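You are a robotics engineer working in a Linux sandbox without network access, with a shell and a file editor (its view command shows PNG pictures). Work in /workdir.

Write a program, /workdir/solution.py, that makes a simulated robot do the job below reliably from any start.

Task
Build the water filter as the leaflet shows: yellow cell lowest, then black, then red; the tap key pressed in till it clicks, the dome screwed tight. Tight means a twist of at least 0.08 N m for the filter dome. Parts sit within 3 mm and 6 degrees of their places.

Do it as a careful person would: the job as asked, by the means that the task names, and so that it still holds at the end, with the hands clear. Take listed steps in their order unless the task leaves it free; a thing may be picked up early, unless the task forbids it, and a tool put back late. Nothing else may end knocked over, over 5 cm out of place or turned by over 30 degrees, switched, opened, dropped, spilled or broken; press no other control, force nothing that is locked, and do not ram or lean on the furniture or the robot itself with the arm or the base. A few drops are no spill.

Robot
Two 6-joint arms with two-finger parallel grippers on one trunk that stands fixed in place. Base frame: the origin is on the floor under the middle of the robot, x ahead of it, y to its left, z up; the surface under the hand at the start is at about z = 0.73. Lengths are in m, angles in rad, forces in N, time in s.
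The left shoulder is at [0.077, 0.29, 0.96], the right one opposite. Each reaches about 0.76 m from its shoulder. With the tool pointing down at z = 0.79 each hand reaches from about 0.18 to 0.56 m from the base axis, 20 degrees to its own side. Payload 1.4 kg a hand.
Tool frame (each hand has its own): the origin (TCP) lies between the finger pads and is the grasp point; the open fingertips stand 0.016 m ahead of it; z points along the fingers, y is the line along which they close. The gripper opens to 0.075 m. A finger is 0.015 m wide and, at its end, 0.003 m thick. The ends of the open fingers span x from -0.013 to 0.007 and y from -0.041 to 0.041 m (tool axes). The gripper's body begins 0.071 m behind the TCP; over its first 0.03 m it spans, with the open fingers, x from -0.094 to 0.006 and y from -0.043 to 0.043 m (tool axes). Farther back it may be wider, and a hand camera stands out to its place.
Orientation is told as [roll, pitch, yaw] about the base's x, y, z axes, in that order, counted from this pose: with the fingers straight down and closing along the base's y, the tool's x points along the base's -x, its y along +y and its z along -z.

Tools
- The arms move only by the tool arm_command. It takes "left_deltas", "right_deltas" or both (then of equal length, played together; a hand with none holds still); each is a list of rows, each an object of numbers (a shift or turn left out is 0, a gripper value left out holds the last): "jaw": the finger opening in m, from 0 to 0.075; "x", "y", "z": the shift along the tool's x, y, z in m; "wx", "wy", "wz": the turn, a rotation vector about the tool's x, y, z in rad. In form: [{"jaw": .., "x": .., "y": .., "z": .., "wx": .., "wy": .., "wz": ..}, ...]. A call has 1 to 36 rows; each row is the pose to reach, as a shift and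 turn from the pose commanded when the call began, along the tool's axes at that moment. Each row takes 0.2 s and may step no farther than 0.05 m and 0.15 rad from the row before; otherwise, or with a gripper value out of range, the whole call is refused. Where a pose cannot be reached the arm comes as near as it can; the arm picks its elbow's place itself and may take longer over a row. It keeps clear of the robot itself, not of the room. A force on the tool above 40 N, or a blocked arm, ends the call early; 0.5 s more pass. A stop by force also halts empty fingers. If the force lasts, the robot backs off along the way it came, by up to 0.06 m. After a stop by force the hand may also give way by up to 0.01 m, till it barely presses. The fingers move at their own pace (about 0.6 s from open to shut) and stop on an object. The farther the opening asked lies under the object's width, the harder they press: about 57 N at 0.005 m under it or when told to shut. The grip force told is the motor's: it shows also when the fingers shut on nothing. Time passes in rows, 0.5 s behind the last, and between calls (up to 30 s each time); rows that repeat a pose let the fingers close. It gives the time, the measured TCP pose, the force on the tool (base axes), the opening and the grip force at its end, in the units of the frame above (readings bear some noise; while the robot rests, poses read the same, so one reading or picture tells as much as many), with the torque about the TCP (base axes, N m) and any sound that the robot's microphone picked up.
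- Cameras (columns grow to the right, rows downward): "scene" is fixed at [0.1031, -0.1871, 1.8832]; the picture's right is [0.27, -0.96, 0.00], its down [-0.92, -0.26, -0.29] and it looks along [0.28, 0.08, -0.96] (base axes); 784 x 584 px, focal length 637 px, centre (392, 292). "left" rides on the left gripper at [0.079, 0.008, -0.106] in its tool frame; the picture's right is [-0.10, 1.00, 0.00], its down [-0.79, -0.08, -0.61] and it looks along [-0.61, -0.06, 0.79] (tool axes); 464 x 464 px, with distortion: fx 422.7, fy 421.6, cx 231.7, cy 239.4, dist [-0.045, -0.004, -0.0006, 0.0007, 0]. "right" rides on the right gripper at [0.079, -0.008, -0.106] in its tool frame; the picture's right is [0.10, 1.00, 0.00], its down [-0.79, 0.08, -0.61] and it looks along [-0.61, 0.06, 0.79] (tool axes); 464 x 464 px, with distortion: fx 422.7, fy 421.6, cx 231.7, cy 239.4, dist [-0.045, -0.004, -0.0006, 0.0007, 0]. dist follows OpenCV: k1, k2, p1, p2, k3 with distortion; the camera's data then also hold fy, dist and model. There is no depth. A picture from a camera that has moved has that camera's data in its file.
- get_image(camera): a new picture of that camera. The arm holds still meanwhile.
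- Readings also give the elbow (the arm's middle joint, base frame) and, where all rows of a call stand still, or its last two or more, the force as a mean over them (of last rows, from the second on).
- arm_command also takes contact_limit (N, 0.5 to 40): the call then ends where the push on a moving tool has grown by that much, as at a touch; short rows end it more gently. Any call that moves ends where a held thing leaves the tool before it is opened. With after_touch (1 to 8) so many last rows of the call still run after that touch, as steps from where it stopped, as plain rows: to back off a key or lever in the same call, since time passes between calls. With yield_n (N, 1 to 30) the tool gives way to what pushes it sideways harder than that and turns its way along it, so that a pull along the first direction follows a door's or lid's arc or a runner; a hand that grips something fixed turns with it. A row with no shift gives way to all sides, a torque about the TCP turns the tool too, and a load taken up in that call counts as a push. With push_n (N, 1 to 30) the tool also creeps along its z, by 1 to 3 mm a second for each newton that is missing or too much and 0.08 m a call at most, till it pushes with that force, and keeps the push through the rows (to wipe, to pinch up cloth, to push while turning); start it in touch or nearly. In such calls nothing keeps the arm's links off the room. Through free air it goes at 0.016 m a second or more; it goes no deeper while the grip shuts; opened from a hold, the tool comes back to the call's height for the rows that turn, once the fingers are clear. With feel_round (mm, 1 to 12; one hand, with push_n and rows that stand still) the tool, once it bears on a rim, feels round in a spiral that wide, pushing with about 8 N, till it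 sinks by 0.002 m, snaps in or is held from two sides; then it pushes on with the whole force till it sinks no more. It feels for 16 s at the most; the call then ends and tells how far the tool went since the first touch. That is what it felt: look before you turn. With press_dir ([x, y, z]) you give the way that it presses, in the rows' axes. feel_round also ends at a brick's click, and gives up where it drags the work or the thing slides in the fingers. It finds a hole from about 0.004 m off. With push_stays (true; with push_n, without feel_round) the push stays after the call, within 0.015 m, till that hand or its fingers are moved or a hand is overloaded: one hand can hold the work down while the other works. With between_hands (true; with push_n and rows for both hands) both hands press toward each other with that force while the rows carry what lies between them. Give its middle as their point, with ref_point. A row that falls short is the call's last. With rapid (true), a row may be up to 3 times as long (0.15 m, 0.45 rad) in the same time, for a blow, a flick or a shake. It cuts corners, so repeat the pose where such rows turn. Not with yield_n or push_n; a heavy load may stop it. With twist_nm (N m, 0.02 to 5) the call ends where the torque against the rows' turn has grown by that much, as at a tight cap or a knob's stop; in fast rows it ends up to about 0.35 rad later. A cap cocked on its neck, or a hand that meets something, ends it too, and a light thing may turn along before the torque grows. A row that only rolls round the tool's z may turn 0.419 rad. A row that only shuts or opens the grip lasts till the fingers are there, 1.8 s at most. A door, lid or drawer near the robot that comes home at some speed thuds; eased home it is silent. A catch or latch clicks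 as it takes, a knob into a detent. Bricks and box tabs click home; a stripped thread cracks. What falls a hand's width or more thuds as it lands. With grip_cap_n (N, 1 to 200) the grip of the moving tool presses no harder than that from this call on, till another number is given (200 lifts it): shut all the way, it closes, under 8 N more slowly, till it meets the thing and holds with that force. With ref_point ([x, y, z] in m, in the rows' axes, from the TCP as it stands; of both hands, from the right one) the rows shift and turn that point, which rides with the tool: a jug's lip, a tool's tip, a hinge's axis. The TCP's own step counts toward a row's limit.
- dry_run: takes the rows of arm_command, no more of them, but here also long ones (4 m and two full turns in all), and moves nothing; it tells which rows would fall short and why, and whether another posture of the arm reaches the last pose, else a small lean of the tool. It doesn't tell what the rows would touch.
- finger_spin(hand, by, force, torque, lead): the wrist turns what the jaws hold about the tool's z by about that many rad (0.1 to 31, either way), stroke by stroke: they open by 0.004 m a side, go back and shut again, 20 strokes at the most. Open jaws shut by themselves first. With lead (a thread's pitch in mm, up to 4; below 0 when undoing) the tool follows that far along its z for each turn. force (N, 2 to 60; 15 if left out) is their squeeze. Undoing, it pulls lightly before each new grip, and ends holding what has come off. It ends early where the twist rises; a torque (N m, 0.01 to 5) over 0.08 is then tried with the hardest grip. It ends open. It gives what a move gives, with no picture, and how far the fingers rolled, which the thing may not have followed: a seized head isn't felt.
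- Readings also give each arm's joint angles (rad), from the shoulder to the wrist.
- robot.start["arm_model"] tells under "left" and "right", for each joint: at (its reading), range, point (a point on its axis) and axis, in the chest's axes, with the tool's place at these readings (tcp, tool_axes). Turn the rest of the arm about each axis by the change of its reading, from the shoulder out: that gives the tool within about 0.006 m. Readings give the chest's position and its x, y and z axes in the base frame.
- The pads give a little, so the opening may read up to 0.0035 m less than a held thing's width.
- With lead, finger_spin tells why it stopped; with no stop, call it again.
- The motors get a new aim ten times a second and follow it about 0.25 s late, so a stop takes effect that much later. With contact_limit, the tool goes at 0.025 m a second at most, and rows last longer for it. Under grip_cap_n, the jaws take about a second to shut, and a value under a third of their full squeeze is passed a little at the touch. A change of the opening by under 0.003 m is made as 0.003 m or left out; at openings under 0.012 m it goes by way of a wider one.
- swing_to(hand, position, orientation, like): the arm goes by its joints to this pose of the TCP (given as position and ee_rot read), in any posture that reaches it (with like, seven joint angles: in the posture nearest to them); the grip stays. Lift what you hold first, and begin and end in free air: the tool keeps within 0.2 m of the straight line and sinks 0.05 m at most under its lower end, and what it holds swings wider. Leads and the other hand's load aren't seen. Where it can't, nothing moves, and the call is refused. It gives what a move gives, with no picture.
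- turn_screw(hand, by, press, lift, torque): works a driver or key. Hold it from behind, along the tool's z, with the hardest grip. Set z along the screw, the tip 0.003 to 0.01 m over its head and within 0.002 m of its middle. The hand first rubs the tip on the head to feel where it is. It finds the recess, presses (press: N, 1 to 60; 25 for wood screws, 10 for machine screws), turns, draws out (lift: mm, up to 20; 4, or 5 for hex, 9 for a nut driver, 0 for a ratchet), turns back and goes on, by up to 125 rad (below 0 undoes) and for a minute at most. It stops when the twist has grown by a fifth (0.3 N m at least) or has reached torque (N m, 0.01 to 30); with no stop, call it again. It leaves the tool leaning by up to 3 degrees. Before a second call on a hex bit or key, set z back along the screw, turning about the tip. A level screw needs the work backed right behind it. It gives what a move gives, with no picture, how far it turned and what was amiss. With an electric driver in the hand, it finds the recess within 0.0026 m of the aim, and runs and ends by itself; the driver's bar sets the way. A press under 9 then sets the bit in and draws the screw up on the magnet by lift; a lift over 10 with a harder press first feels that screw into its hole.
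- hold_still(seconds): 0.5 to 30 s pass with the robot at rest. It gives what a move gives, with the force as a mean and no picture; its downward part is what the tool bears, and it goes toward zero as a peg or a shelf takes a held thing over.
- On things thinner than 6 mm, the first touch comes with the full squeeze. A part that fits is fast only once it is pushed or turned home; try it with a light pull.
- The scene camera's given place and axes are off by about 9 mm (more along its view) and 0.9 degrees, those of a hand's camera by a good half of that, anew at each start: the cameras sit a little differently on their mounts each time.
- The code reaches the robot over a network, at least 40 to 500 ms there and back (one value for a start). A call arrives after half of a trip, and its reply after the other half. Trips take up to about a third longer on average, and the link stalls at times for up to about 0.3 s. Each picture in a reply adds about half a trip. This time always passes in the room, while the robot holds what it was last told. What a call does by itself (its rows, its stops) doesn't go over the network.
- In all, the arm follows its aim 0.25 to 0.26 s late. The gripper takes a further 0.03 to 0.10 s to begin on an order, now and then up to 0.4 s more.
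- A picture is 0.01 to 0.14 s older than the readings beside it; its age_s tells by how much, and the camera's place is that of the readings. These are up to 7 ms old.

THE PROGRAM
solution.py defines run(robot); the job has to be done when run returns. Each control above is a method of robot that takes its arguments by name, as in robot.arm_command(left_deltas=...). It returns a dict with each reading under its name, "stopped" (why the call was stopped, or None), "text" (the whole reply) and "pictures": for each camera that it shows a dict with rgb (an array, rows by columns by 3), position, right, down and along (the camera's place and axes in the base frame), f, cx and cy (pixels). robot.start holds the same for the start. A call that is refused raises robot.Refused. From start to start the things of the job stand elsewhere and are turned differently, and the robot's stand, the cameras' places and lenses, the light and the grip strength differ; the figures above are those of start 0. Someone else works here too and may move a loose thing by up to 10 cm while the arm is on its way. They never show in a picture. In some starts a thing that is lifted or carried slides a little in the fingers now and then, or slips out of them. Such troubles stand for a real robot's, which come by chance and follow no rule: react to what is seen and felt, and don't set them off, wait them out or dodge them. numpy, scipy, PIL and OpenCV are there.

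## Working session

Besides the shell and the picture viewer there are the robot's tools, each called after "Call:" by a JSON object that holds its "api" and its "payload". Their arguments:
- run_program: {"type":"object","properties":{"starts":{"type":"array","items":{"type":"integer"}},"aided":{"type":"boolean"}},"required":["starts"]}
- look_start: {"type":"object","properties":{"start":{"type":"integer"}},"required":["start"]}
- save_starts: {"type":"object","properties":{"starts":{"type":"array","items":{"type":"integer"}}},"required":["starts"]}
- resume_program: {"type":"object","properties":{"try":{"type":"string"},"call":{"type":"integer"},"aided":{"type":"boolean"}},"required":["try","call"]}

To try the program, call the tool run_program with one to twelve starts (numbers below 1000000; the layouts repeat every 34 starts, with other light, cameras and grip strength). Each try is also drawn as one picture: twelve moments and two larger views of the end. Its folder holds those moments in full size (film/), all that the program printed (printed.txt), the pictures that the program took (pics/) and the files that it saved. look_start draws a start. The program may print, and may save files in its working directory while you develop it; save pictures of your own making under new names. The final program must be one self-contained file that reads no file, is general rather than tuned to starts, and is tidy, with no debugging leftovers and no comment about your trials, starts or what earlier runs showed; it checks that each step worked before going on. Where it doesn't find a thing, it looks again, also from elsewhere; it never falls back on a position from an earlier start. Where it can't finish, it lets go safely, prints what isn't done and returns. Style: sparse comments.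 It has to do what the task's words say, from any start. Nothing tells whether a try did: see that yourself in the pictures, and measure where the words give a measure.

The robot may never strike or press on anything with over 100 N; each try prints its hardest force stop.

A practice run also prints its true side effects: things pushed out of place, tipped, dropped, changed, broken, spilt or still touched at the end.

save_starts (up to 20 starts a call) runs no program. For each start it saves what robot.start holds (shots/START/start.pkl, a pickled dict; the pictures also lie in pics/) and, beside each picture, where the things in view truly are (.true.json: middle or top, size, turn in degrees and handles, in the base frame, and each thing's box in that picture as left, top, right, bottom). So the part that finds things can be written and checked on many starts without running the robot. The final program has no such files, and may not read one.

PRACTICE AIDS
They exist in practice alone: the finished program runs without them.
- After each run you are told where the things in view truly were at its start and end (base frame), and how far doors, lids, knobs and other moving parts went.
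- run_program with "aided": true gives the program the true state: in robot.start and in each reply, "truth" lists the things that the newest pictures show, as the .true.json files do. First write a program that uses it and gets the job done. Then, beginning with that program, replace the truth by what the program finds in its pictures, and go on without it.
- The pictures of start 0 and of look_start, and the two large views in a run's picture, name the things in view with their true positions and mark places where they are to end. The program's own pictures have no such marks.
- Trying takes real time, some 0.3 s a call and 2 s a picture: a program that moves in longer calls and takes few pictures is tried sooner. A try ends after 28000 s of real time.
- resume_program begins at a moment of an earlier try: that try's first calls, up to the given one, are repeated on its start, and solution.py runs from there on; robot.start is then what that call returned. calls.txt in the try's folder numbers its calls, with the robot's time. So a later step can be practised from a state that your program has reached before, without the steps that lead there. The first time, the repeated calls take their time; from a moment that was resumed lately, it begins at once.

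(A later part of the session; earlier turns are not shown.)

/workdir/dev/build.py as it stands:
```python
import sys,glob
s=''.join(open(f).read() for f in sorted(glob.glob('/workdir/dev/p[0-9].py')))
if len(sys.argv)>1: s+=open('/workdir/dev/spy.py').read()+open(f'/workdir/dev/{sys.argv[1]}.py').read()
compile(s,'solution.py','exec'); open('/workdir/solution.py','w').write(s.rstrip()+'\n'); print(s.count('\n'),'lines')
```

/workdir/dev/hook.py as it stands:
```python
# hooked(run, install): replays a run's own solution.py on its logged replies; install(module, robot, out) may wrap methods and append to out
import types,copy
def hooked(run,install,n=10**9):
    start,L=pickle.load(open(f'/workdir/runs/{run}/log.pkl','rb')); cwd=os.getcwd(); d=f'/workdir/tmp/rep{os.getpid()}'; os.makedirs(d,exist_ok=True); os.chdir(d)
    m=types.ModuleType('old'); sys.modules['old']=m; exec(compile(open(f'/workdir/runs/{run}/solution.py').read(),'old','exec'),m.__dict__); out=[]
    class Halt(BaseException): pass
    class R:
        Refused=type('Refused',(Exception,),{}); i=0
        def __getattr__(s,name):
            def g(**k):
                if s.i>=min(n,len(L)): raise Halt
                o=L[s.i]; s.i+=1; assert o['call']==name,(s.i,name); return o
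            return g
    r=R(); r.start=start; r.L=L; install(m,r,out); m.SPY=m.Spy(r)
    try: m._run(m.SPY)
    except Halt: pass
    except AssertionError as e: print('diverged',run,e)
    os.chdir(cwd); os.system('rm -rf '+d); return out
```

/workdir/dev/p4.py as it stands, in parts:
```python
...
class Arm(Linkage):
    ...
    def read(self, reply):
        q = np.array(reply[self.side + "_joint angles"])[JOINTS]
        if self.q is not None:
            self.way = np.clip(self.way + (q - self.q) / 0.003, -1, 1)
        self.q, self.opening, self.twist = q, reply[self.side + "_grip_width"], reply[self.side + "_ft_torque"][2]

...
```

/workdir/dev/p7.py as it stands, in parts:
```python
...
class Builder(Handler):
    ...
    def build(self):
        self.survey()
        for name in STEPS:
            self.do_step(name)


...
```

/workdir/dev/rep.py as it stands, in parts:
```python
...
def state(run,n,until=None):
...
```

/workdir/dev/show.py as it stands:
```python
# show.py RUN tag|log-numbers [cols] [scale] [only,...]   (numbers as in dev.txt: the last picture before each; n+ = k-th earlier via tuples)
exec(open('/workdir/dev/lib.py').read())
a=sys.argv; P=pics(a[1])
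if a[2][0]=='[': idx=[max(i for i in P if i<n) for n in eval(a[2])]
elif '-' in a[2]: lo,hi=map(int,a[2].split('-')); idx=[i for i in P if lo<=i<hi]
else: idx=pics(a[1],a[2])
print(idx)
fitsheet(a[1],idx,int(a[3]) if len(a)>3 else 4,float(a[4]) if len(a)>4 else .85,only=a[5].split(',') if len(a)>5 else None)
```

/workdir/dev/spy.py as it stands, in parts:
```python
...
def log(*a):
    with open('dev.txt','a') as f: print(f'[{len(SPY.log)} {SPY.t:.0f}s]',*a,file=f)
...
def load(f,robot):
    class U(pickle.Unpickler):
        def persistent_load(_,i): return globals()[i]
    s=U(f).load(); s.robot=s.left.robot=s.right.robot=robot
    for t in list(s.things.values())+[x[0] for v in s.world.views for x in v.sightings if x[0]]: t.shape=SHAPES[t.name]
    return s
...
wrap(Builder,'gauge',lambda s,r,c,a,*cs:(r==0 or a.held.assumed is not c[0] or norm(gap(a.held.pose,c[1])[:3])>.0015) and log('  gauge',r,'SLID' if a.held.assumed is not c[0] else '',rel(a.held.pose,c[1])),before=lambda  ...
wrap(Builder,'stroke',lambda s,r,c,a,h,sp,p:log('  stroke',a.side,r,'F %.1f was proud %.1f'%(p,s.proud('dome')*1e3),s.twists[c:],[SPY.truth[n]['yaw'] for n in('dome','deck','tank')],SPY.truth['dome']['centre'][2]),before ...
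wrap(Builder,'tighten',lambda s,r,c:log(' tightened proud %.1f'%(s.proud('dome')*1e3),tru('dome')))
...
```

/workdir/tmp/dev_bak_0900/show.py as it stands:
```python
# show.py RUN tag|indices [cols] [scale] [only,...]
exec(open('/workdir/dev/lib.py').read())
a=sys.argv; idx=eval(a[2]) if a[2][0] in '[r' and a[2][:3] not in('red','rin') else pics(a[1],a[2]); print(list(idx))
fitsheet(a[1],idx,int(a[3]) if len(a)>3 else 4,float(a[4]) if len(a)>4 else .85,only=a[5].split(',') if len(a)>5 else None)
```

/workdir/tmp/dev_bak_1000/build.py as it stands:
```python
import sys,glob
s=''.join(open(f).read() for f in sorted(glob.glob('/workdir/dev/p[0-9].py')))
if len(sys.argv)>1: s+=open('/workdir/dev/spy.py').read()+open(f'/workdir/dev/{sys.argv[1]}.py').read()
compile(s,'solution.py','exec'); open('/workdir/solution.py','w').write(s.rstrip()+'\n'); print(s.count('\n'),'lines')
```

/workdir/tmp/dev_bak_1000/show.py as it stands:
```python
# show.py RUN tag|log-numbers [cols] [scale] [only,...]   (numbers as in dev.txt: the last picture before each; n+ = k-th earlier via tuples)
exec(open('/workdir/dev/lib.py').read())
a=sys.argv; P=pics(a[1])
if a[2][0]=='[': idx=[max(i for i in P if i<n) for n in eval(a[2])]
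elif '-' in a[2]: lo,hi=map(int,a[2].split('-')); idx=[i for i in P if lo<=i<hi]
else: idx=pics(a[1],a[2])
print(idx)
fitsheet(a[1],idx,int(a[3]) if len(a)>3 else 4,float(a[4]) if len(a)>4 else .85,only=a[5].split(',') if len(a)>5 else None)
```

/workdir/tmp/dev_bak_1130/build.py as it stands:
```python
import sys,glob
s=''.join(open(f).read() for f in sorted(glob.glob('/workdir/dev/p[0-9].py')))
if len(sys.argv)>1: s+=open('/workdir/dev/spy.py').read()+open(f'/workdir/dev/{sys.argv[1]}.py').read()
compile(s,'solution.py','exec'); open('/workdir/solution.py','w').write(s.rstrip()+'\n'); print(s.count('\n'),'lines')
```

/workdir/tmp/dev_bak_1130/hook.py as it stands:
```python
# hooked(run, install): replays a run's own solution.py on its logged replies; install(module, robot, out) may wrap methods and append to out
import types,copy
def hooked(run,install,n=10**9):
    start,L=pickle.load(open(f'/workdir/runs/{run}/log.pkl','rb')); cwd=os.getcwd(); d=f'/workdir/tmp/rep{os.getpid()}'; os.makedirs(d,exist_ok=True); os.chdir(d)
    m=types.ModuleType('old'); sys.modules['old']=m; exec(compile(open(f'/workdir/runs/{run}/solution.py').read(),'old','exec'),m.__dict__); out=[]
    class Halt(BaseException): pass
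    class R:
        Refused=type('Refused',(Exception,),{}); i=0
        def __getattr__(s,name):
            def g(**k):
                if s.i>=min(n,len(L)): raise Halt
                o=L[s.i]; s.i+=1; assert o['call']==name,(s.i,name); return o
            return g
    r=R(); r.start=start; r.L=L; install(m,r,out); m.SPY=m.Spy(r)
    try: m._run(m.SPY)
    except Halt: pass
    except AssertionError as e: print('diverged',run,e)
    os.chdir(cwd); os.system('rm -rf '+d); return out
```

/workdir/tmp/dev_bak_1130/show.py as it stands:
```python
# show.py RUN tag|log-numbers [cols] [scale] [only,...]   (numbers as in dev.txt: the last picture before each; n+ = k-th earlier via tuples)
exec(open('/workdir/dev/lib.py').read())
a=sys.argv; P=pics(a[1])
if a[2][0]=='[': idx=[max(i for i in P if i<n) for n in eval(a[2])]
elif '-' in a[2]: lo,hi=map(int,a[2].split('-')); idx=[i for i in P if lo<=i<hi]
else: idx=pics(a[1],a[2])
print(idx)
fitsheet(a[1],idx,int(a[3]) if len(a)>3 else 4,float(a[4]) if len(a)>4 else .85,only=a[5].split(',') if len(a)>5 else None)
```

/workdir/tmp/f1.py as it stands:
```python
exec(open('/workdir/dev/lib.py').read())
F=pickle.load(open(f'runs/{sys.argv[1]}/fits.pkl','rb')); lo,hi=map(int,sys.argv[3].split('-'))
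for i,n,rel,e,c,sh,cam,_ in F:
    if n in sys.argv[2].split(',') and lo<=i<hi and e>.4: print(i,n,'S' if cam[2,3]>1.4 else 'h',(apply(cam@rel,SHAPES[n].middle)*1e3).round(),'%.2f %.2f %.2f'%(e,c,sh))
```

Call:
{"api": "run_program", "payload": {"starts": [1,2,7,8,9,10,11,13,17,27,29,30], "aided": true}}

```text
start 1: the program ran to its end; ended at 851 s after 382 calls; force stops 0; side effects: none; picture: runs/015_start1/film.png
truly, at the start (base frame, m): mineral stone case middle [0.47, 0.19, 0.765], turned -90.0 degrees; filter deck middle [0.335, 0.225, 0.755], turned -90.0 degrees; cartridge sleeve middle [0.545, 0.203, 0.774], turned 81.0 degrees; sand cell middle [0.433, -0.078, 0.752], turned -163.0 degrees; charcoal cell middle [0.515, -0.223, 0.752], turned -48.0 degrees; resin cell middle [0.518, -0.097, 0.752], turned -12.0 degrees; tank ring middle [0.376, 0.431, 0.784], turned 148.0 degrees; tank lid middle [0.31, -0.276, 0.761], turned 74.0 degrees; tap key middle [0.519, -0.382, 0.748], turned 7.0 degrees; filter dome middle [0.271, -0.046, 0.771], turned 85.0 degrees; filter tank middle [0.411, 0.05, 0.804], turned -90.0 degrees; teak board middle [0.41, 0.05, 0.742], turned -90.0 degrees; red checked towel middle [0.374, -0.687, 0.751], its own corners [[0.367, -0.595, 0.731], [0.305, -0.728, 0.731], [0.38, -0.776, 0.741], [0.404, -0.615, 0.731]], 25% lying open; wooden tray middle [-0.07, -0.565, 0.741], turned 0.0 degrees
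truly, at the end (base frame, m): filter deck middle [0.43, 0.05, 0.872], turned -107.0 degrees; tank ring middle [0.429, 0.048, 0.914], turned 89.0 degrees; tank lid middle [0.43, 0.049, 0.968], turned 74.0 degrees; tap key middle [0.33, 0.05, 0.804], turned 89.0 degrees; filter dome middle [0.43, 0.05, 0.907], turned -4.0 degrees; red checked towel middle [0.374, -0.687, 0.751], its own corners [[0.367, -0.595, 0.731], [0.305, -0.728, 0.731], [0.38, -0.776, 0.741], [0.404, -0.615, 0.731]], 25% lying open; filter tank middle [0.411, 0.05, 0.804], turned -90.0 degrees
cpu 305

start 2: the program ran to its end; ended at 860 s after 401 calls; force stops 0; side effects: none; picture: runs/015_start2/film.png
truly, at the start (base frame, m): mineral stone case middle [0.475, 0.24, 0.765], turned -102.0 degrees; filter deck middle [0.335, 0.175, 0.755], turned -90.0 degrees; cartridge sleeve middle [0.557, 0.212, 0.774], turned 142.0 degrees; sand cell middle [0.264, -0.164, 0.752], turned 72.0 degrees; charcoal cell middle [0.518, -0.164, 0.752], turned -82.0 degrees; resin cell middle [0.301, -0.104, 0.752], turned -4.0 degrees; tank ring middle [0.387, 0.392, 0.784], turned 76.0 degrees; tank lid middle [0.312, -0.31, 0.761], turned -46.0 degrees; tap key middle [0.554, 0.058, 0.752], turned 6.0 degrees; filter dome middle [0.546, -0.364, 0.771], turned 171.0 degrees; filter tank middle [0.411, 0.0, 0.804], turned -90.0 degrees; teak board middle [0.41, 0.0, 0.742], turned -90.0 degrees
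truly, at the end (base frame, m): mineral stone case middle [0.43, 0.0, 0.787], turned -132.0 degrees; filter deck middle [0.431, 0.001, 0.872], turned -123.0 degrees; tank ring middle [0.43, 0.0, 0.914], turned 17.0 degrees; tank lid middle [0.431, 0.002, 0.968], turned 45.0 degrees; tap key middle [0.331, 0.0, 0.804], turned 90.0 degrees; filter dome middle [0.431, 0.001, 0.907], turned 155.0 degrees; filter tank middle [0.412, 0.0, 0.804], turned -90.0 degrees; teak board middle [0.41, 0.0, 0.742], turned -90.0 degrees
the black slipped out of the fingers; trying again
cpu 163

start 7: the program ran to its end; ended at 735 s after 368 calls; force stops 0; side effects: none; picture: runs/015_start7/film.png
truly, at the start (base frame, m): mineral stone case middle [0.483, 0.204, 0.765], turned -4.0 degrees; filter deck middle [0.335, 0.225, 0.755], turned -90.0 degrees; cartridge sleeve middle [0.544, 0.342, 0.774], turned 83.0 degrees; sand cell middle [0.55, -0.324, 0.752], turned -154.0 degrees; charcoal cell middle [0.317, -0.127, 0.752], turned 60.0 degrees; resin cell middle [0.452, -0.172, 0.752], turned 21.0 degrees; tank ring middle [0.365, 0.436, 0.784], turned -172.0 degrees; tank lid middle [0.301, -0.293, 0.761], turned 150.0 degrees; tap key middle [0.288, -0.074, 0.752], turned -114.0 degrees; filter dome middle [0.253, 0.018, 0.771], turned -55.0 degrees; filter tank middle [0.411, 0.05, 0.804], turned -90.0 degrees; teak board middle [0.41, 0.05, 0.742], turned -90.0 degrees
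truly, at the end (base frame, m): filter deck middle [0.431, 0.05, 0.872], turned -140.0 degrees; tank ring middle [0.431, 0.049, 0.914], turned 128.0 degrees; tank lid middle [0.432, 0.049, 0.968], turned 135.0 degrees; tap key middle [0.331, 0.05, 0.804], turned 90.0 degrees; filter dome middle [0.431, 0.05, 0.907], turned -57.0 degrees; red checked towel middle [0.374, -0.687, 0.751], its own corners [[0.367, -0.595, 0.731], [0.305, -0.728, 0.731], [0.38, -0.776, 0.741], [0.404, -0.615, 0.731]], 25% lying open
cpu 114

start 8: the program ran to its end; ended at 762 s after 401 calls; force stops 0; side effects: none; picture: runs/015_start8/film.png
truly, at the start (base frame, m): mineral stone case middle [0.293, -0.053, 0.765], turned 148.0 degrees; filter deck middle [0.385, 0.175, 0.755], turned -90.0 degrees; cartridge sleeve middle [0.568, 0.181, 0.774], turned -122.0 degrees; sand cell middle [0.558, -0.402, 0.752], turned -170.0 degrees; charcoal cell middle [0.525, -0.154, 0.752], turned -12.0 degrees; resin cell middle [0.577, -0.137, 0.752], turned -166.0 degrees; tank ring middle [0.427, 0.37, 0.784], turned -145.0 degrees; tank lid middle [0.376, -0.371, 0.761], turned -107.0 degrees; tap key middle [0.55, -0.319, 0.752], turned -97.0 degrees; filter dome middle [0.367, -0.178, 0.771], turned -63.0 degrees; filter tank middle [0.461, 0.0, 0.804], turned -90.0 degrees; teak board middle [0.46, 0.0, 0.742], turned -90.0 degrees; red checked towel middle [0.424, -0.737, 0.751], its own corners [[0.417, -0.645, 0.731], [0.355, -0.778, 0.731], [0.43, -0.826, 0.741], [0.454, -0.665, 0.731]], 25% lying open; wooden tray middle [-0.02, -0.615, 0.741], turned 0.0 degrees
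truly, at the end (base frame, m): filter deck middle [0.481, 0.002, 0.872], turned -121.0 degrees; tank ring middle [0.481, 0.001, 0.914], turned 172.0 degrees; tank lid middle [0.482, 0.002, 0.968], turned -62.0 degrees; tap key middle [0.38, 0.0, 0.804], turned 89.0 degrees; filter dome middle [0.481, 0.002, 0.907], turned -80.0 degrees
the black is not where it was; trying again
cpu 111

start 9: the program ran to its end; ended at 835 s after 421 calls; force stops 0; side effects: none; picture: runs/015_start9/film.png
truly, at the start (base frame, m): mineral stone case middle [0.586, 0.165, 0.765], turned -117.0 degrees; filter deck middle [0.355, 0.222, 0.755], turned 23.0 degrees; cartridge sleeve middle [0.285, 0.059, 0.774], turned 100.0 degrees; sand cell middle [0.591, -0.38, 0.752], turned -19.0 degrees; charcoal cell middle [0.58, -0.131, 0.752], turned 73.0 degrees; resin cell middle [0.514, -0.443, 0.746], turned 22.0 degrees; tank ring middle [0.413, 0.409, 0.784], turned 85.0 degrees; tank lid middle [0.337, -0.304, 0.761], turned 120.0 degrees; tap key middle [0.447, -0.146, 0.752], turned -35.0 degrees; filter dome middle [0.562, -0.198, 0.771], turned 81.0 degrees; filter tank middle [0.461, 0.0, 0.804], turned -90.0 degrees; teak board middle [0.46, 0.0, 0.742], turned -90.0 degrees; red checked towel middle [0.424, -0.737, 0.751], its own corners [[0.417, -0.645, 0.731], [0.355, -0.778, 0.731], [0.43, -0.826, 0.741], [0.454, -0.665, 0.731]], 25% lying open
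truly, at the end (base frame, m): filter deck middle [0.48, 0.001, 0.872], turned -6.0 degrees; tank ring middle [0.479, 0.001, 0.914], turned -24.0 degrees; tank lid middle [0.48, 0.002, 0.968], turned 120.0 degrees; tap key middle [0.38, 0.0, 0.804], turned 91.0 degrees; filter dome middle [0.48, 0.001, 0.907], turned 51.0 degrees; red checked towel middle [0.424, -0.737, 0.751], its own corners [[0.417, -0.645, 0.731], [0.355, -0.778, 0.731], [0.43, -0.826, 0.741], [0.454, -0.665, 0.731]], 25% lying open; wooden tray middle [-0.02, -0.615, 0.741], turned 0.0 degrees
the deck slipped out of the fingers; trying again
cpu 125

start 10: the program ran to its end; ended at 869 s after 419 calls; force stops 0; side effects: none; picture: runs/015_start10/film.png
truly, at the start (base frame, m): mineral stone case middle [0.377, 0.372, 0.765], turned -114.0 degrees; filter deck middle [0.385, 0.175, 0.755], turned -90.0 degrees; cartridge sleeve middle [0.569, 0.221, 0.774], turned -180.0 degrees; sand cell middle [0.568, -0.42, 0.752], turned -125.0 degrees; charcoal cell middle [0.599, -0.216, 0.752], turned 165.0 degrees; resin cell middle [0.332, -0.231, 0.752], turned 57.0 degrees; tank ring middle [0.558, 0.363, 0.784], turned -116.0 degrees; tank lid middle [0.385, -0.375, 0.761], turned 170.0 degrees; tap key middle [0.564, -0.345, 0.752], turned -176.0 degrees; filter dome middle [0.296, -0.144, 0.771], turned 102.0 degrees; filter tank middle [0.461, 0.0, 0.804], turned -90.0 degrees; teak board middle [0.46, 0.0, 0.742], turned -90.0 degrees
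truly, at the end (base frame, m): mineral stone case middle [0.479, 0.001, 0.787], turned -177.0 degrees; filter deck middle [0.48, 0.002, 0.872], turned -138.0 degrees; tank ring middle [0.479, 0.002, 0.914], turned 167.0 degrees; tank lid middle [0.479, 0.002, 0.968], turned -144.0 degrees; tap key middle [0.38, 0.001, 0.805], turned 89.0 degrees; filter dome middle [0.48, 0.002, 0.907], turned 4.0 degrees; filter tank middle [0.461, 0.001, 0.804], turned -90.0 degrees
the case slipped out of the fingers; trying again
cpu 127

start 11: the program ran to its end; ended at 761 s after 397 calls; force stops 0; side effects: none; picture: runs/015_start11/film.png
truly, at the start (base frame, m): mineral stone case middle [0.344, -0.028, 0.765], turned 107.0 degrees; filter deck middle [0.435, 0.225, 0.755], turned -90.0 degrees; cartridge sleeve middle [0.606, 0.206, 0.774], turned 14.0 degrees; sand cell middle [0.615, -0.218, 0.752], turned 176.0 degrees; charcoal cell middle [0.413, -0.104, 0.752], turned 170.0 degrees; resin cell middle [0.571, -0.391, 0.747], turned -171.0 degrees; tank ring middle [0.595, 0.397, 0.784], turned -83.0 degrees; tank lid middle [0.399, -0.318, 0.761], turned -72.0 degrees; tap key middle [0.356, -0.101, 0.752], turned 117.0 degrees; filter dome middle [0.485, -0.113, 0.771], turned 17.0 degrees; filter tank middle [0.511, 0.05, 0.804], turned -90.0 degrees; teak board middle [0.51, 0.05, 0.742], turned -90.0 degrees; wooden tray middle [0.03, -0.565, 0.741], turned 0.0 degrees; red checked towel middle [0.474, -0.687, 0.751], its own corners [[0.467, -0.595, 0.731], [0.405, -0.728, 0.731], [0.48, -0.776, 0.741], [0.504, -0.615, 0.731]], 25% lying open
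truly, at the end (base frame, m): filter deck middle [0.531, 0.051, 0.872], turned -121.0 degrees; tank ring middle [0.531, 0.049, 0.914], turned -107.0 degrees; tank lid middle [0.532, 0.049, 0.968], turned -43.0 degrees; tap key middle [0.431, 0.05, 0.804], turned 90.0 degrees; filter dome middle [0.531, 0.051, 0.907], turned -16.0 degrees
cpu 113

start 13: the program ran to its end; ended at 827 s after 383 calls; force stops 0; side effects: none; picture: runs/015_start13/film.png
truly, at the start (base frame, m): mineral stone case middle [0.52, 0.14, 0.765], turned -90.0 degrees; filter deck middle [0.385, 0.175, 0.755], turned -90.0 degrees; cartridge sleeve middle [0.548, 0.212, 0.774], turned 102.0 degrees; sand cell middle [0.6, -0.352, 0.752], turned -102.0 degrees; charcoal cell middle [0.426, -0.185, 0.752], turned 101.0 degrees; resin cell middle [0.31, -0.133, 0.752], turned 169.0 degrees; tank ring middle [0.485, 0.364, 0.784], turned -94.0 degrees; tank lid middle [0.367, -0.324, 0.761], turned -178.0 degrees; tap key middle [0.604, -0.277, 0.752], turned -56.0 degrees; filter dome middle [0.527, -0.387, 0.771], turned 28.0 degrees; filter tank middle [0.461, 0.0, 0.804], turned -90.0 degrees; teak board middle [0.46, 0.0, 0.742], turned -90.0 degrees; red checked towel middle [0.424, -0.737, 0.751], its own corners [[0.417, -0.645, 0.731], [0.355, -0.778, 0.731], [0.43, -0.826, 0.741], [0.454, -0.665, 0.731]], 25% lying open; wooden tray middle [-0.02, -0.615, 0.741], turned 0.0 degrees
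truly, at the end (base frame, m): mineral stone case middle [0.48, 0.0, 0.787], turned -105.0 degrees; filter deck middle [0.48, 0.001, 0.872], turned -118.0 degrees; tank ring middle [0.479, 0.0, 0.914], turned -136.0 degrees; tank lid middle [0.48, 0.0, 0.968], turned -148.0 degrees; tap key middle [0.38, 0.0, 0.804], turned 90.0 degrees; filter dome middle [0.48, 0.001, 0.907], turned 18.0 degrees; filter tank middle [0.461, 0.0, 0.804], turned -90.0 degrees
cpu 110

start 17: the program ran to its end; ended at 727 s after 402 calls; force stops 0; side effects: none; picture: runs/015_start17/film.png
truly, at the start (base frame, m): mineral stone case middle [0.287, 0.14, 0.765], turned 16.0 degrees; filter deck middle [0.385, 0.275, 0.755], turned -90.0 degrees; cartridge sleeve middle [0.604, 0.302, 0.774], turned 4.0 degrees; sand cell middle [0.517, -0.199, 0.752], turned 113.0 degrees; charcoal cell middle [0.401, -0.056, 0.752], turned 101.0 degrees; resin cell middle [0.568, -0.236, 0.752], turned 0.0 degrees; tank ring middle [0.484, 0.475, 0.784], turned -170.0 degrees; tank lid middle [0.341, -0.203, 0.761], turned -26.0 degrees; tap key middle [0.337, -0.074, 0.752], turned -43.0 degrees; filter dome middle [0.508, -0.345, 0.768], turned 166.0 degrees; filter tank middle [0.461, 0.1, 0.804], turned -90.0 degrees; teak board middle [0.46, 0.1, 0.742], turned -90.0 degrees; red checked towel middle [0.424, -0.637, 0.751], its own corners [[0.417, -0.545, 0.731], [0.355, -0.678, 0.731], [0.43, -0.726, 0.741], [0.454, -0.565, 0.731]], 25% lying open; wooden tray middle [-0.02, -0.515, 0.741], turned 0.0 degrees
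truly, at the end (base frame, m): filter deck middle [0.479, 0.101, 0.872], turned -147.0 degrees; tank ring middle [0.479, 0.101, 0.914], turned 148.0 degrees; tank lid middle [0.48, 0.101, 0.968], turned 18.0 degrees; tap key middle [0.38, 0.1, 0.804], turned 90.0 degrees; red checked towel middle [0.424, -0.637, 0.751], its own corners [[0.417, -0.545, 0.731], [0.355, -0.678, 0.731], [0.43, -0.726, 0.741], [0.454, -0.565, 0.731]], 25% lying open
the dome is not where it was; trying again
cpu 124

start 27: the program ran to its end; ended at 796 s after 410 calls; force stops 0; side effects: none; picture: runs/015_start27/film.png
truly, at the start (base frame, m): mineral stone case middle [0.568, 0.225, 0.765], turned 15.0 degrees; filter deck middle [0.385, 0.175, 0.755], turned -90.0 degrees; cartridge sleeve middle [0.319, 0.01, 0.774], turned -16.0 degrees; sand cell middle [0.513, -0.454, 0.746], turned 177.0 degrees; charcoal cell middle [0.595, -0.206, 0.752], turned 122.0 degrees; resin cell middle [0.377, -0.17, 0.752], turned 128.0 degrees; tank ring middle [0.417, 0.361, 0.784], turned 129.0 degrees; tank lid middle [0.374, -0.371, 0.761], turned 92.0 degrees; tap key middle [0.612, -0.302, 0.752], turned -34.0 degrees; filter dome middle [0.29, -0.174, 0.771], turned 55.0 degrees; filter tank middle [0.461, 0.0, 0.804], turned -90.0 degrees; teak board middle [0.46, 0.0, 0.742], turned -90.0 degrees; red checked towel middle [0.424, -0.737, 0.751], its own corners [[0.417, -0.645, 0.731], [0.355, -0.778, 0.731], [0.43, -0.826, 0.741], [0.454, -0.665, 0.731]], 25% lying open; wooden tray middle [-0.02, -0.615, 0.741], turned 0.0 degrees
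truly, at the end (base frame, m): filter deck middle [0.481, 0.001, 0.872], turned -119.0 degrees; tank ring middle [0.481, 0.0, 0.914], turned 63.0 degrees; tank lid middle [0.482, 0.001, 0.968], turned 135.0 degrees; tap key middle [0.38, 0.0, 0.804], turned 90.0 degrees; filter dome middle [0.481, 0.001, 0.907], turned -48.0 degrees
the yellow had to be set down elsewhere first; trying again
cpu 144

start 29: the program ran to its end; ended at 825 s after 373 calls; force stops 0; side effects: none; picture: runs/015_start29/film.png
truly, at the start (base frame, m): mineral stone case middle [0.47, 0.24, 0.765], turned -90.0 degrees; filter deck middle [0.335, 0.275, 0.755], turned -90.0 degrees; cartridge sleeve middle [0.52, 0.342, 0.774], turned 20.0 degrees; sand cell middle [0.466, -0.294, 0.752], turned 65.0 degrees; charcoal cell middle [0.367, -0.029, 0.752], turned 170.0 degrees; resin cell middle [0.533, -0.3, 0.752], turned -99.0 degrees; tank ring middle [0.346, 0.498, 0.784], turned 134.0 degrees; tank lid middle [0.287, -0.208, 0.761], turned 167.0 degrees; tap key middle [0.56, -0.031, 0.752], turned 90.0 degrees; filter dome middle [0.246, 0.067, 0.771], turned -101.0 degrees; filter tank middle [0.411, 0.1, 0.804], turned -90.0 degrees; teak board middle [0.41, 0.1, 0.742], turned -90.0 degrees; red checked towel middle [0.374, -0.637, 0.751], its own corners [[0.367, -0.545, 0.731], [0.305, -0.678, 0.731], [0.38, -0.726, 0.741], [0.404, -0.565, 0.731]], 25% lying open; filter leaflet middle [0.691, -0.21, 0.863], turned -90.0 degrees
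truly, at the end (base frame, m): filter deck middle [0.43, 0.101, 0.872], turned -136.0 degrees; tank ring middle [0.43, 0.103, 0.914], turned 75.0 degrees; tank lid middle [0.431, 0.103, 0.968], turned -102.0 degrees; tap key middle [0.33, 0.1, 0.804], turned 89.0 degrees; filter dome middle [0.43, 0.101, 0.907], turned 126.0 degrees; red checked towel middle [0.374, -0.637, 0.751], its own corners [[0.367, -0.545, 0.731], [0.305, -0.678, 0.731], [0.38, -0.726, 0.741], [0.404, -0.565, 0.731]], 25% lying open; wooden tray middle [-0.07, -0.515, 0.741], turned 0.0 degrees
the key is not where it was; trying again
cpu 143

start 30: the program ran to its end; ended at 760 s after 397 calls; force stops 0; side effects: none; picture: runs/015_start30/film.png
truly, at the start (base frame, m): mineral stone case middle [0.476, -0.096, 0.765], turned 30.0 degrees; filter deck middle [0.335, 0.225, 0.755], turned -90.0 degrees; cartridge sleeve middle [0.241, 0.089, 0.774], turned -143.0 degrees; sand cell middle [0.435, -0.367, 0.752], turned 69.0 degrees; charcoal cell middle [0.263, -0.134, 0.752], turned -165.0 degrees; resin cell middle [0.248, -0.07, 0.752], turned 146.0 degrees; tank ring middle [0.492, 0.421, 0.784], turned -95.0 degrees; tank lid middle [0.312, -0.29, 0.761], turned 166.0 degrees; tap key middle [0.454, -0.219, 0.752], turned -81.0 degrees; filter dome middle [0.351, -0.099, 0.771], turned 0.0 degrees; filter tank middle [0.411, 0.05, 0.804], turned -90.0 degrees; teak board middle [0.41, 0.05, 0.742], turned -90.0 degrees
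truly, at the end (base frame, m): mineral stone case middle [0.429, 0.049, 0.787], turned 44.0 degrees; filter deck middle [0.43, 0.049, 0.872], turned -123.0 degrees; tank ring middle [0.429, 0.048, 0.914], turned -139.0 degrees; tank lid middle [0.43, 0.048, 0.968], turned 151.0 degrees; tap key middle [0.33, 0.05, 0.805], turned 89.0 degrees; filter dome middle [0.43, 0.049, 0.907], turned -30.0 degrees; red checked towel middle [0.374, -0.687, 0.751], its own corners [[0.367, -0.595, 0.731], [0.305, -0.728, 0.731], [0.38, -0.776, 0.741], [0.404, -0.615, 0.731]], 25% lying open; wooden tray middle [-0.07, -0.565, 0.741], turned 0.0 degrees
the sleeve had to be set down elsewhere first; trying again
the red had to be set down elsewhere first; trying again
cpu 118
```

```bash
cd /workdir && cp -r dev tmp/dev_bak_1200
python dev/sumry.py 015 6; for s in 1 2 7 8 9 10 11 13 17 27 29 30; do echo $s $(grep "stroke" runs/015_start$s/dev.txt | wc -l) $(grep "stroke\|tightened" runs/015_start$s/dev.txt | tail -3 | cut -d']' -f2- | sed 's/stroke//;s/was proud//' | tr -d '\n' | tr -s ' '| cut -c1-260); done
```

```text
## 015_start1 calls 382 tank moved [0. 0.] 0.0 key yaw 89.0 ok 
## 015_start2 calls 401 tank moved [1. 0.] 0.0 key yaw 90.0 ok 
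   key [46 119s] gauge 2 SLID [ 0.5 0.1 0.6 -18.4 5.6 -16.7]
   key [49 122s] gauge 2 SLID [-0.1 -0.1 0.1 -2.3 5.3 3.3]
   black [167 357s] [stop] stopped in row 6 (right hand): the held thing left the tool; the commanded pose is now the measured one
   black [167 357s] [txt] heard: thud
   black [167 357s] FAIL in fit : the black slipped out of the fingers @ ['fit:1862', 'insert:1767', 'travel:1195', '_follow:1990']
## 015_start7 calls 368 tank moved [ 1. -1.] 0.0 key yaw 90.0 ok 
   key [46 124s] gauge 2 SLID [-0.9 0. 3.2 50. 57.6 11.5]
   dome [203 419s] gauge 1 SLID [ 5.1 -0.3 6.8 4.3 64.6 -2.6]
   ring [326 643s] gauge 1 SLID [ 8.3 -1.2 11.5 7.3 7.5 -9.6]
## 015_start8 calls 401 tank moved [0. 0.] 0.0 key yaw 89.0 ok 
   key [42 104s] gauge 1 SLID [ 0.7 -0.1 -1.3 46.3 -18.6 -12.1]
   black [166 327s] FAIL in pick : the black is not where it was @ ['pick:1471']
## 015_start9 calls 421 tank moved [0. 0.] 0.0 key yaw 91.0 ok 
   deck [116 249s] [stop] stopped in row 4 (left hand): the held thing left the tool; the commanded pose is now the measured one
   deck [116 249s] FAIL in fit : the deck slipped out of the fingers @ ['fit:1862', 'insert:1767', 'travel:1195', '_follow:1990']
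   ring [376 740s] gauge 1 SLID [ 3.3 -1.8 -5.2 28.8 -1.6 -14.1]
## 015_start10 calls 419 tank moved [0. 1.] 0.0 key yaw 89.0 ok 
   case [89 204s] [stop] stopped in row 5 (left hand): the held thing left the tool; the commanded pose is now the measured one
   case [89 204s] FAIL in fit : the case slipped out of the fingers @ ['fit:1862', 'insert:1767', 'travel:1195', '_follow:1990']
## 015_start11 calls 397 tank moved [1. 0.] 0.0 key yaw 90.0 ok 
   ring [351 666s] gauge 1 SLID [ 2.7 1.7 -6.1 -28. -13.4 16.9]
## 015_start13 calls 383 tank moved [0. 0.] 0.0 key yaw 90.0 ok 
## 015_start17 calls 402 tank moved [0. 0.] 0.0 key yaw 90.0 ok 
   dome [208 386s] FAIL in pick : the dome is not where it was @ ['pick:1471']
   ring [358 646s] gauge 1 SLID [ 1.1 -0.3 -0.6 0.6 0.4 3. ]
## 015_start27 calls 410 tank moved [1. 0.] 0.0 key yaw 90.0 ok 
   yellow [166 359s] put down yellow [ 0.458 -0.234 0.756] tilt 0.30
   yellow [166 359s] FAIL in fit : the yellow had to be set down elsewhere first @ ['fit:1861']
   ring [367 712s] gauge 1 SLID [ 3.5 -2.2 -6.9 28. -14.5 -18.1]
## 015_start29 calls 373 tank moved [0. 0.] 0.0 key yaw 89.0 OFF [('lid', [1.0, 3.0, -0.0], 0)]
   key [38 110s] FAIL in pick : the key is not where it was @ ['pick:1471']
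## 015_start30 calls 397 tank moved [0. 0.] 0.0 key yaw 89.0 ok 
   key [63 143s] gauge 1 SLID [ -0.1 0.2 0.1 -9.3 -14.4 -14.7]
   sleeve [131 269s] put down sleeve [0.403 0.261 0.774] tilt 0.01
   sleeve [131 269s] FAIL in fit : the sleeve had to be set down elsewhere first @ ['fit:1861']
   red [207 414s] put down red [ 0.428 -0.215 0.753] tilt 0.00
   red [207 414s] FAIL in fit : the red had to be set down elsewhere first @ ['fit:1861']
1 8 left False F 7.7 0.6 [0.01, 0.01, 0.0, 0.02, 0.04, 0.06, 0.01] [39.0, -90.0, -90.0] 0.908 left True F 8.4 -0.3 [0.03, 0.15, 0.16] [-4.0, -107.0, -90.0] 0.907 tightened proud -0.2 ([1, -1, 103], 0, -4.0)
2 8 left False F 7.7 1.0 [0.03, -0.01, 0.01, 0.05, 0.01, 0.04, 0.01] [-161.0, -108.0, -90.0] 0.908 left True F 8.4 0.5 [0.04, 0.18, 0.15] [155.0, -123.0, -90.0] 0.907 tightened proud 0.2 ([1, 0, 103], 0, 155.0)
7 7 left False F 7.7 0.7 [0.04, 0.03, 0.03, 0.01, 0.0, 0.0, 0.02, 0.04] [2.0, -125.0, -90.0] 0.908 left True F 8.4 -0.1 [0.01, 0.06, 0.24, 0.19] [-57.0, -140.0, -90.0] 0.907 tightened proud -0.8 ([1, 1, 103], 0, -57.0)
8 8 left False F 7.7 0.9 [0.0, 0.04, 0.01, 0.02, 0.04, -0.01, 0.05] [-36.0, -107.0, -90.0] 0.908 left True F 8.4 -0.2 [-0.02, 0.24, 0.2] [-80.0, -121.0, -90.0] 0.907 tightened proud -0.2 ([1, 1, 103], 0, -80.0)
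9 8 right False F 8.4 0.4 [0.05, 0.05, 0.04, -0.01, 0.02, 0.05, 0.0] [94.0, 5.0, -90.0] 0.908 right True F 9.1 -0.4 [0.03, 0.16, 0.23] [51.0, -5.0, -90.0] 0.907 tightened proud -0.2 ([0, 1, 103], 0, 51.0)
10 8 right False F 7.7 1.1 [0.04, 0.02, 0.02, 0.0, -0.02, -0.05, -0.01] [48.0, -122.0, -90.0] 0.908 right True F 8.4 -0.2 [0.04, 0.24, 0.27] [4.0, -138.0, -90.0] 0.907 tightened proud -0.1 ([0, 1, 103], 0, 4.0)
11 9 left False F 8.4 0.8 [0.02, 0.09, 0.04, 0.06, 0.06, -0.02] [28.0, -119.0, -90.0] 0.908 left True F 9.1 -0.4 [0.04, 0.08, 0.46] [-16.0, -121.0, -90.0] 0.907 tightened proud -0.2 ([1, 0, 103], 0, -16.0)
13 8 left False F 8.4 0.7 [0.04, 0.03, 0.08, 0.03, 0.06, 0.07, 0.02] [61.0, -107.0, -90.0] 0.908 left True F 9.1 -0.2 [-0.01, 0.15, 0.29] [18.0, -118.0, -90.0] 0.907 tightened proud 0.2 ([0, 1, 103], 0, 18.0)
17 7 left False F 7.7 0.9 [0.01, 0.05, 0.03, 0.03, 0.05, 0.06, 0.04, 0.05] [-117.0, -123.0, -90.0] 0.908 left True F 8.4 0.1 [0.04, 0.05, 0.06, 0.17, 0.21] [169.0, -146.0, -90.0] 0.907 tightened proud -0.0 ([-1, 0, 103], 0, 169.0)
27 8 right False F 8.4 1.0 [0.01, 0.08, 0.04, 0.03, 0.0, 0.03, 0.06] [-4.0, -106.0, -90.0] 0.908 right True F 9.1 0.5 [0.03, 0.2, 0.21] [-48.0, -119.0, -90.0] 0.907 tightened proud 0.0 ([1, 1, 103], 0, -48.0)
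29 6 left False F 7.0 2.3 [0.05, 0.02, 0.03, 0.03, 0.04, 0.02, 0.06, 0.02, 0.02, 0.06] [155.0, -123.0, -90.0] 0.908 left True F 7.7 0.9 [0.16, 0.18] [126.0, -136.0, -90.0] 0.907 tightened proud 0.4 ([0, 1, 103], 0, 126.0)
30 6 left False F 7.0 1.4 [-0.01, 0.0, 0.04, 0.04, 0.02, 0.08, 0.05, 0.06, 0.02] [90.0, -94.0, -90.0] 0.908 left True F 7.7 -0.1 [0.02, 0.01, 0.04, 0.04, 0.02, 0.16, 0.14, 0.19] [-29.0, -123.0, -90.0] 0.907 tightened proud -0.7 ([0, -1, 103], 0, -29.0)
```

```bash
cd /workdir && cat > dev/drops.py <<'EOF'
import sys,glob,pickle,numpy as np
SHORT={'filter tank':'tank','tap key':'key','mineral stone case':'case','filter deck':'deck','cartridge sleeve':'sleeve','sand cell':'yellow','charcoal cell':'black','resin cell':'red','filter dome':'dome','tank ring':'ring','tank lid':'lid'}
for no in sys.argv[1:]:
  for d in sorted(glob.glob(f'/workdir/runs/{no}_start*')):
    if 'left the tool' not in open(d+'/dev.txt').read(): continue
    s,L=pickle.load(open(d+'/log.pkl','rb'))
    for i,l in enumerate(L):
        if 'left the tool' in str(l.get('stopped')):
            h='left' if 'left_deltas' in l['args'] else 'right'; j=max(k for k in range(i) if L[k]['call']=='arm_command' and h+'_deltas' in L[k]['args'] and L[k]['args'][h+'_deltas'][0]['jaw']==0 and [m for m in L[:k] if m['call']=='arm_command' and h+'_deltas' in m['args']][-1]['args'][h+'_deltas'][0]['jaw']>0)
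            tr=lambda k:[(t['centre'],t['tilt']) for t in L[k].get('truth',[]) if SHORT.get(t['name'])==l['tag']]
            after=next((tr(k) for k in range(i+3,len(L)) if tr(k)),None)
            print(d[-12:],l['tag'],'dt %.1f'%(l['t']-L[j]['t']),'hand moved',((np.array(l[h+'_position'])-L[j][h+'_position'])*1e3).round(),'from',tr(j),'to',after)
EOF
python dev/drops.py 011 012 013 014 015; grep -v stroke runs/015_start1/dev.txt | head -8 | cut -c1-160;  sed -n '/== black/,/== red/p' runs/015_start2/dev.txt | cut -c1-160
```

```text
s/012_start9 deck dt 2.9 hand moved [ 8. -3. 35.] from [([0.361, 0.217, 0.756], 0)] to [([0.357, 0.216, 0.755], 0)]
s/013_start4 deck dt 1.3 hand moved [-1. -1. 30.] from [([0.403, 0.282, 0.756], 0)] to [([0.399, 0.282, 0.755], 0)]
s/013_start9 black dt 3.7 hand moved [-48.  42. 165.] from [([0.582, -0.132, 0.752], 0)] to [([0.555, -0.104, 0.752], 0)]
/014_start15 deck dt 1.3 hand moved [-1. -0. 29.] from [([0.336, 0.227, 0.756], 0)] to [([0.328, 0.228, 0.755], 0)]
s/014_start5 dome dt 3.9 hand moved [-26. 130. 144.] from [([0.589, -0.288, 0.772], 0)] to [([0.595, -0.243, 0.771], 0)]
/015_start10 case dt 4.7 hand moved [  92. -112.  103.] from [([0.377, 0.371, 0.765], 0)] to [([0.445, 0.292, 0.765], 0)]
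s/015_start2 black dt 4.7 hand moved [-43.  93. 171.] from [([0.519, -0.165, 0.752], 0)] to [([0.527, -0.094, 0.752], 0)]
s/015_start9 deck dt 4.1 hand moved [ 93. -34. 109.] from [([0.355, 0.222, 0.756], 0)] to [([0.399, 0.204, 0.755], 0)]
[40 213s]  inspect key [ 0.517 -0.386  0.746] True ('tilt 141', array([  86.6, -432.3,  -53. ])) ([89, -432, -56], 143, 7.0)
[40 213s] survey missing []
[40 213s] == key
[49 232s]  pick key right awk 0.10 w 12.5/12.5 [-0.6  1.  -2.7]
[50 232s]   gauge 1  [ 1.3  0.6 -0.8  5.9 -0.1  8.1]
[66 261s]  handed over w 7.0 [ 2.  -0.1  0.3 -1.1 11.8 -8.9]
[74 281s]  enter lean 0 depth 9.5 short -0.6 [-0.4 -0.7 -2.2 -1.9]
[78 286s]    [txt] heard: snap
[157 335s] == black
[165 354s]  pick black right awk 0.38 w 31.3/31.3 [ 0.2 -0.2  2.7]
[167 357s]    [stop] stopped in row 6 (right hand): the held thing left the tool; the commanded pose is now the measured one
[167 357s]    [txt] heard: thud
[167 357s]   FAIL in fit : the black slipped out of the fingers @ ['fit:1862', 'insert:1767', 'travel:1195', '_follow:1990']
[175 376s]  inspect black [ 0.527 -0.093  0.752] False False ([97, -94, -52], 0, -84.0)
[179 418s]  inspect black [ 0.533 -0.084  0.742] True ('tilt 0', array([ 97.5, -94.8, -52.6])) ([97, -94, -52], 0, -84.0)
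[185 429s]  pick black right awk 0.75 w 31.3/31.3 [-1.  -0.8  1.2]
[193 444s]  enter lean 0 depth 5.8 short -1.1 [-0.6 -1.4 -6.1  0.4]
[196 448s]  check black True [ 0.9  1.7 20.  -0.  -0. ] true ([-2, 0, 64], 0, -144.0)
[196 448s] == red
```

```bash
cd /workdir && python dev/show.py 015_start2 "167-182" 3 1 black,dome,deck,lid; python tmp/f1.py 015_start2 black 167-182
```

```text
[170, 172, 174, 176, 178, 180]
170 black S [527. -93. 752.] 0.89 0.68 1.00
170 black S [527. -93. 752.] 0.89 0.68 1.00
172 black h [527. -93. 752.] 0.81 0.87 1.00
170 black S [533. -84. 742.] 0.91 0.69 1.00
176 black h [528. -93. 752.] 0.69 0.85 1.00
176 black h [527. -93. 753.] 0.74 0.85 1.00
178 black h [527. -93. 751.] 0.84 0.88 1.00
180 black h [528. -94. 752.] 0.78 0.76 1.00
```

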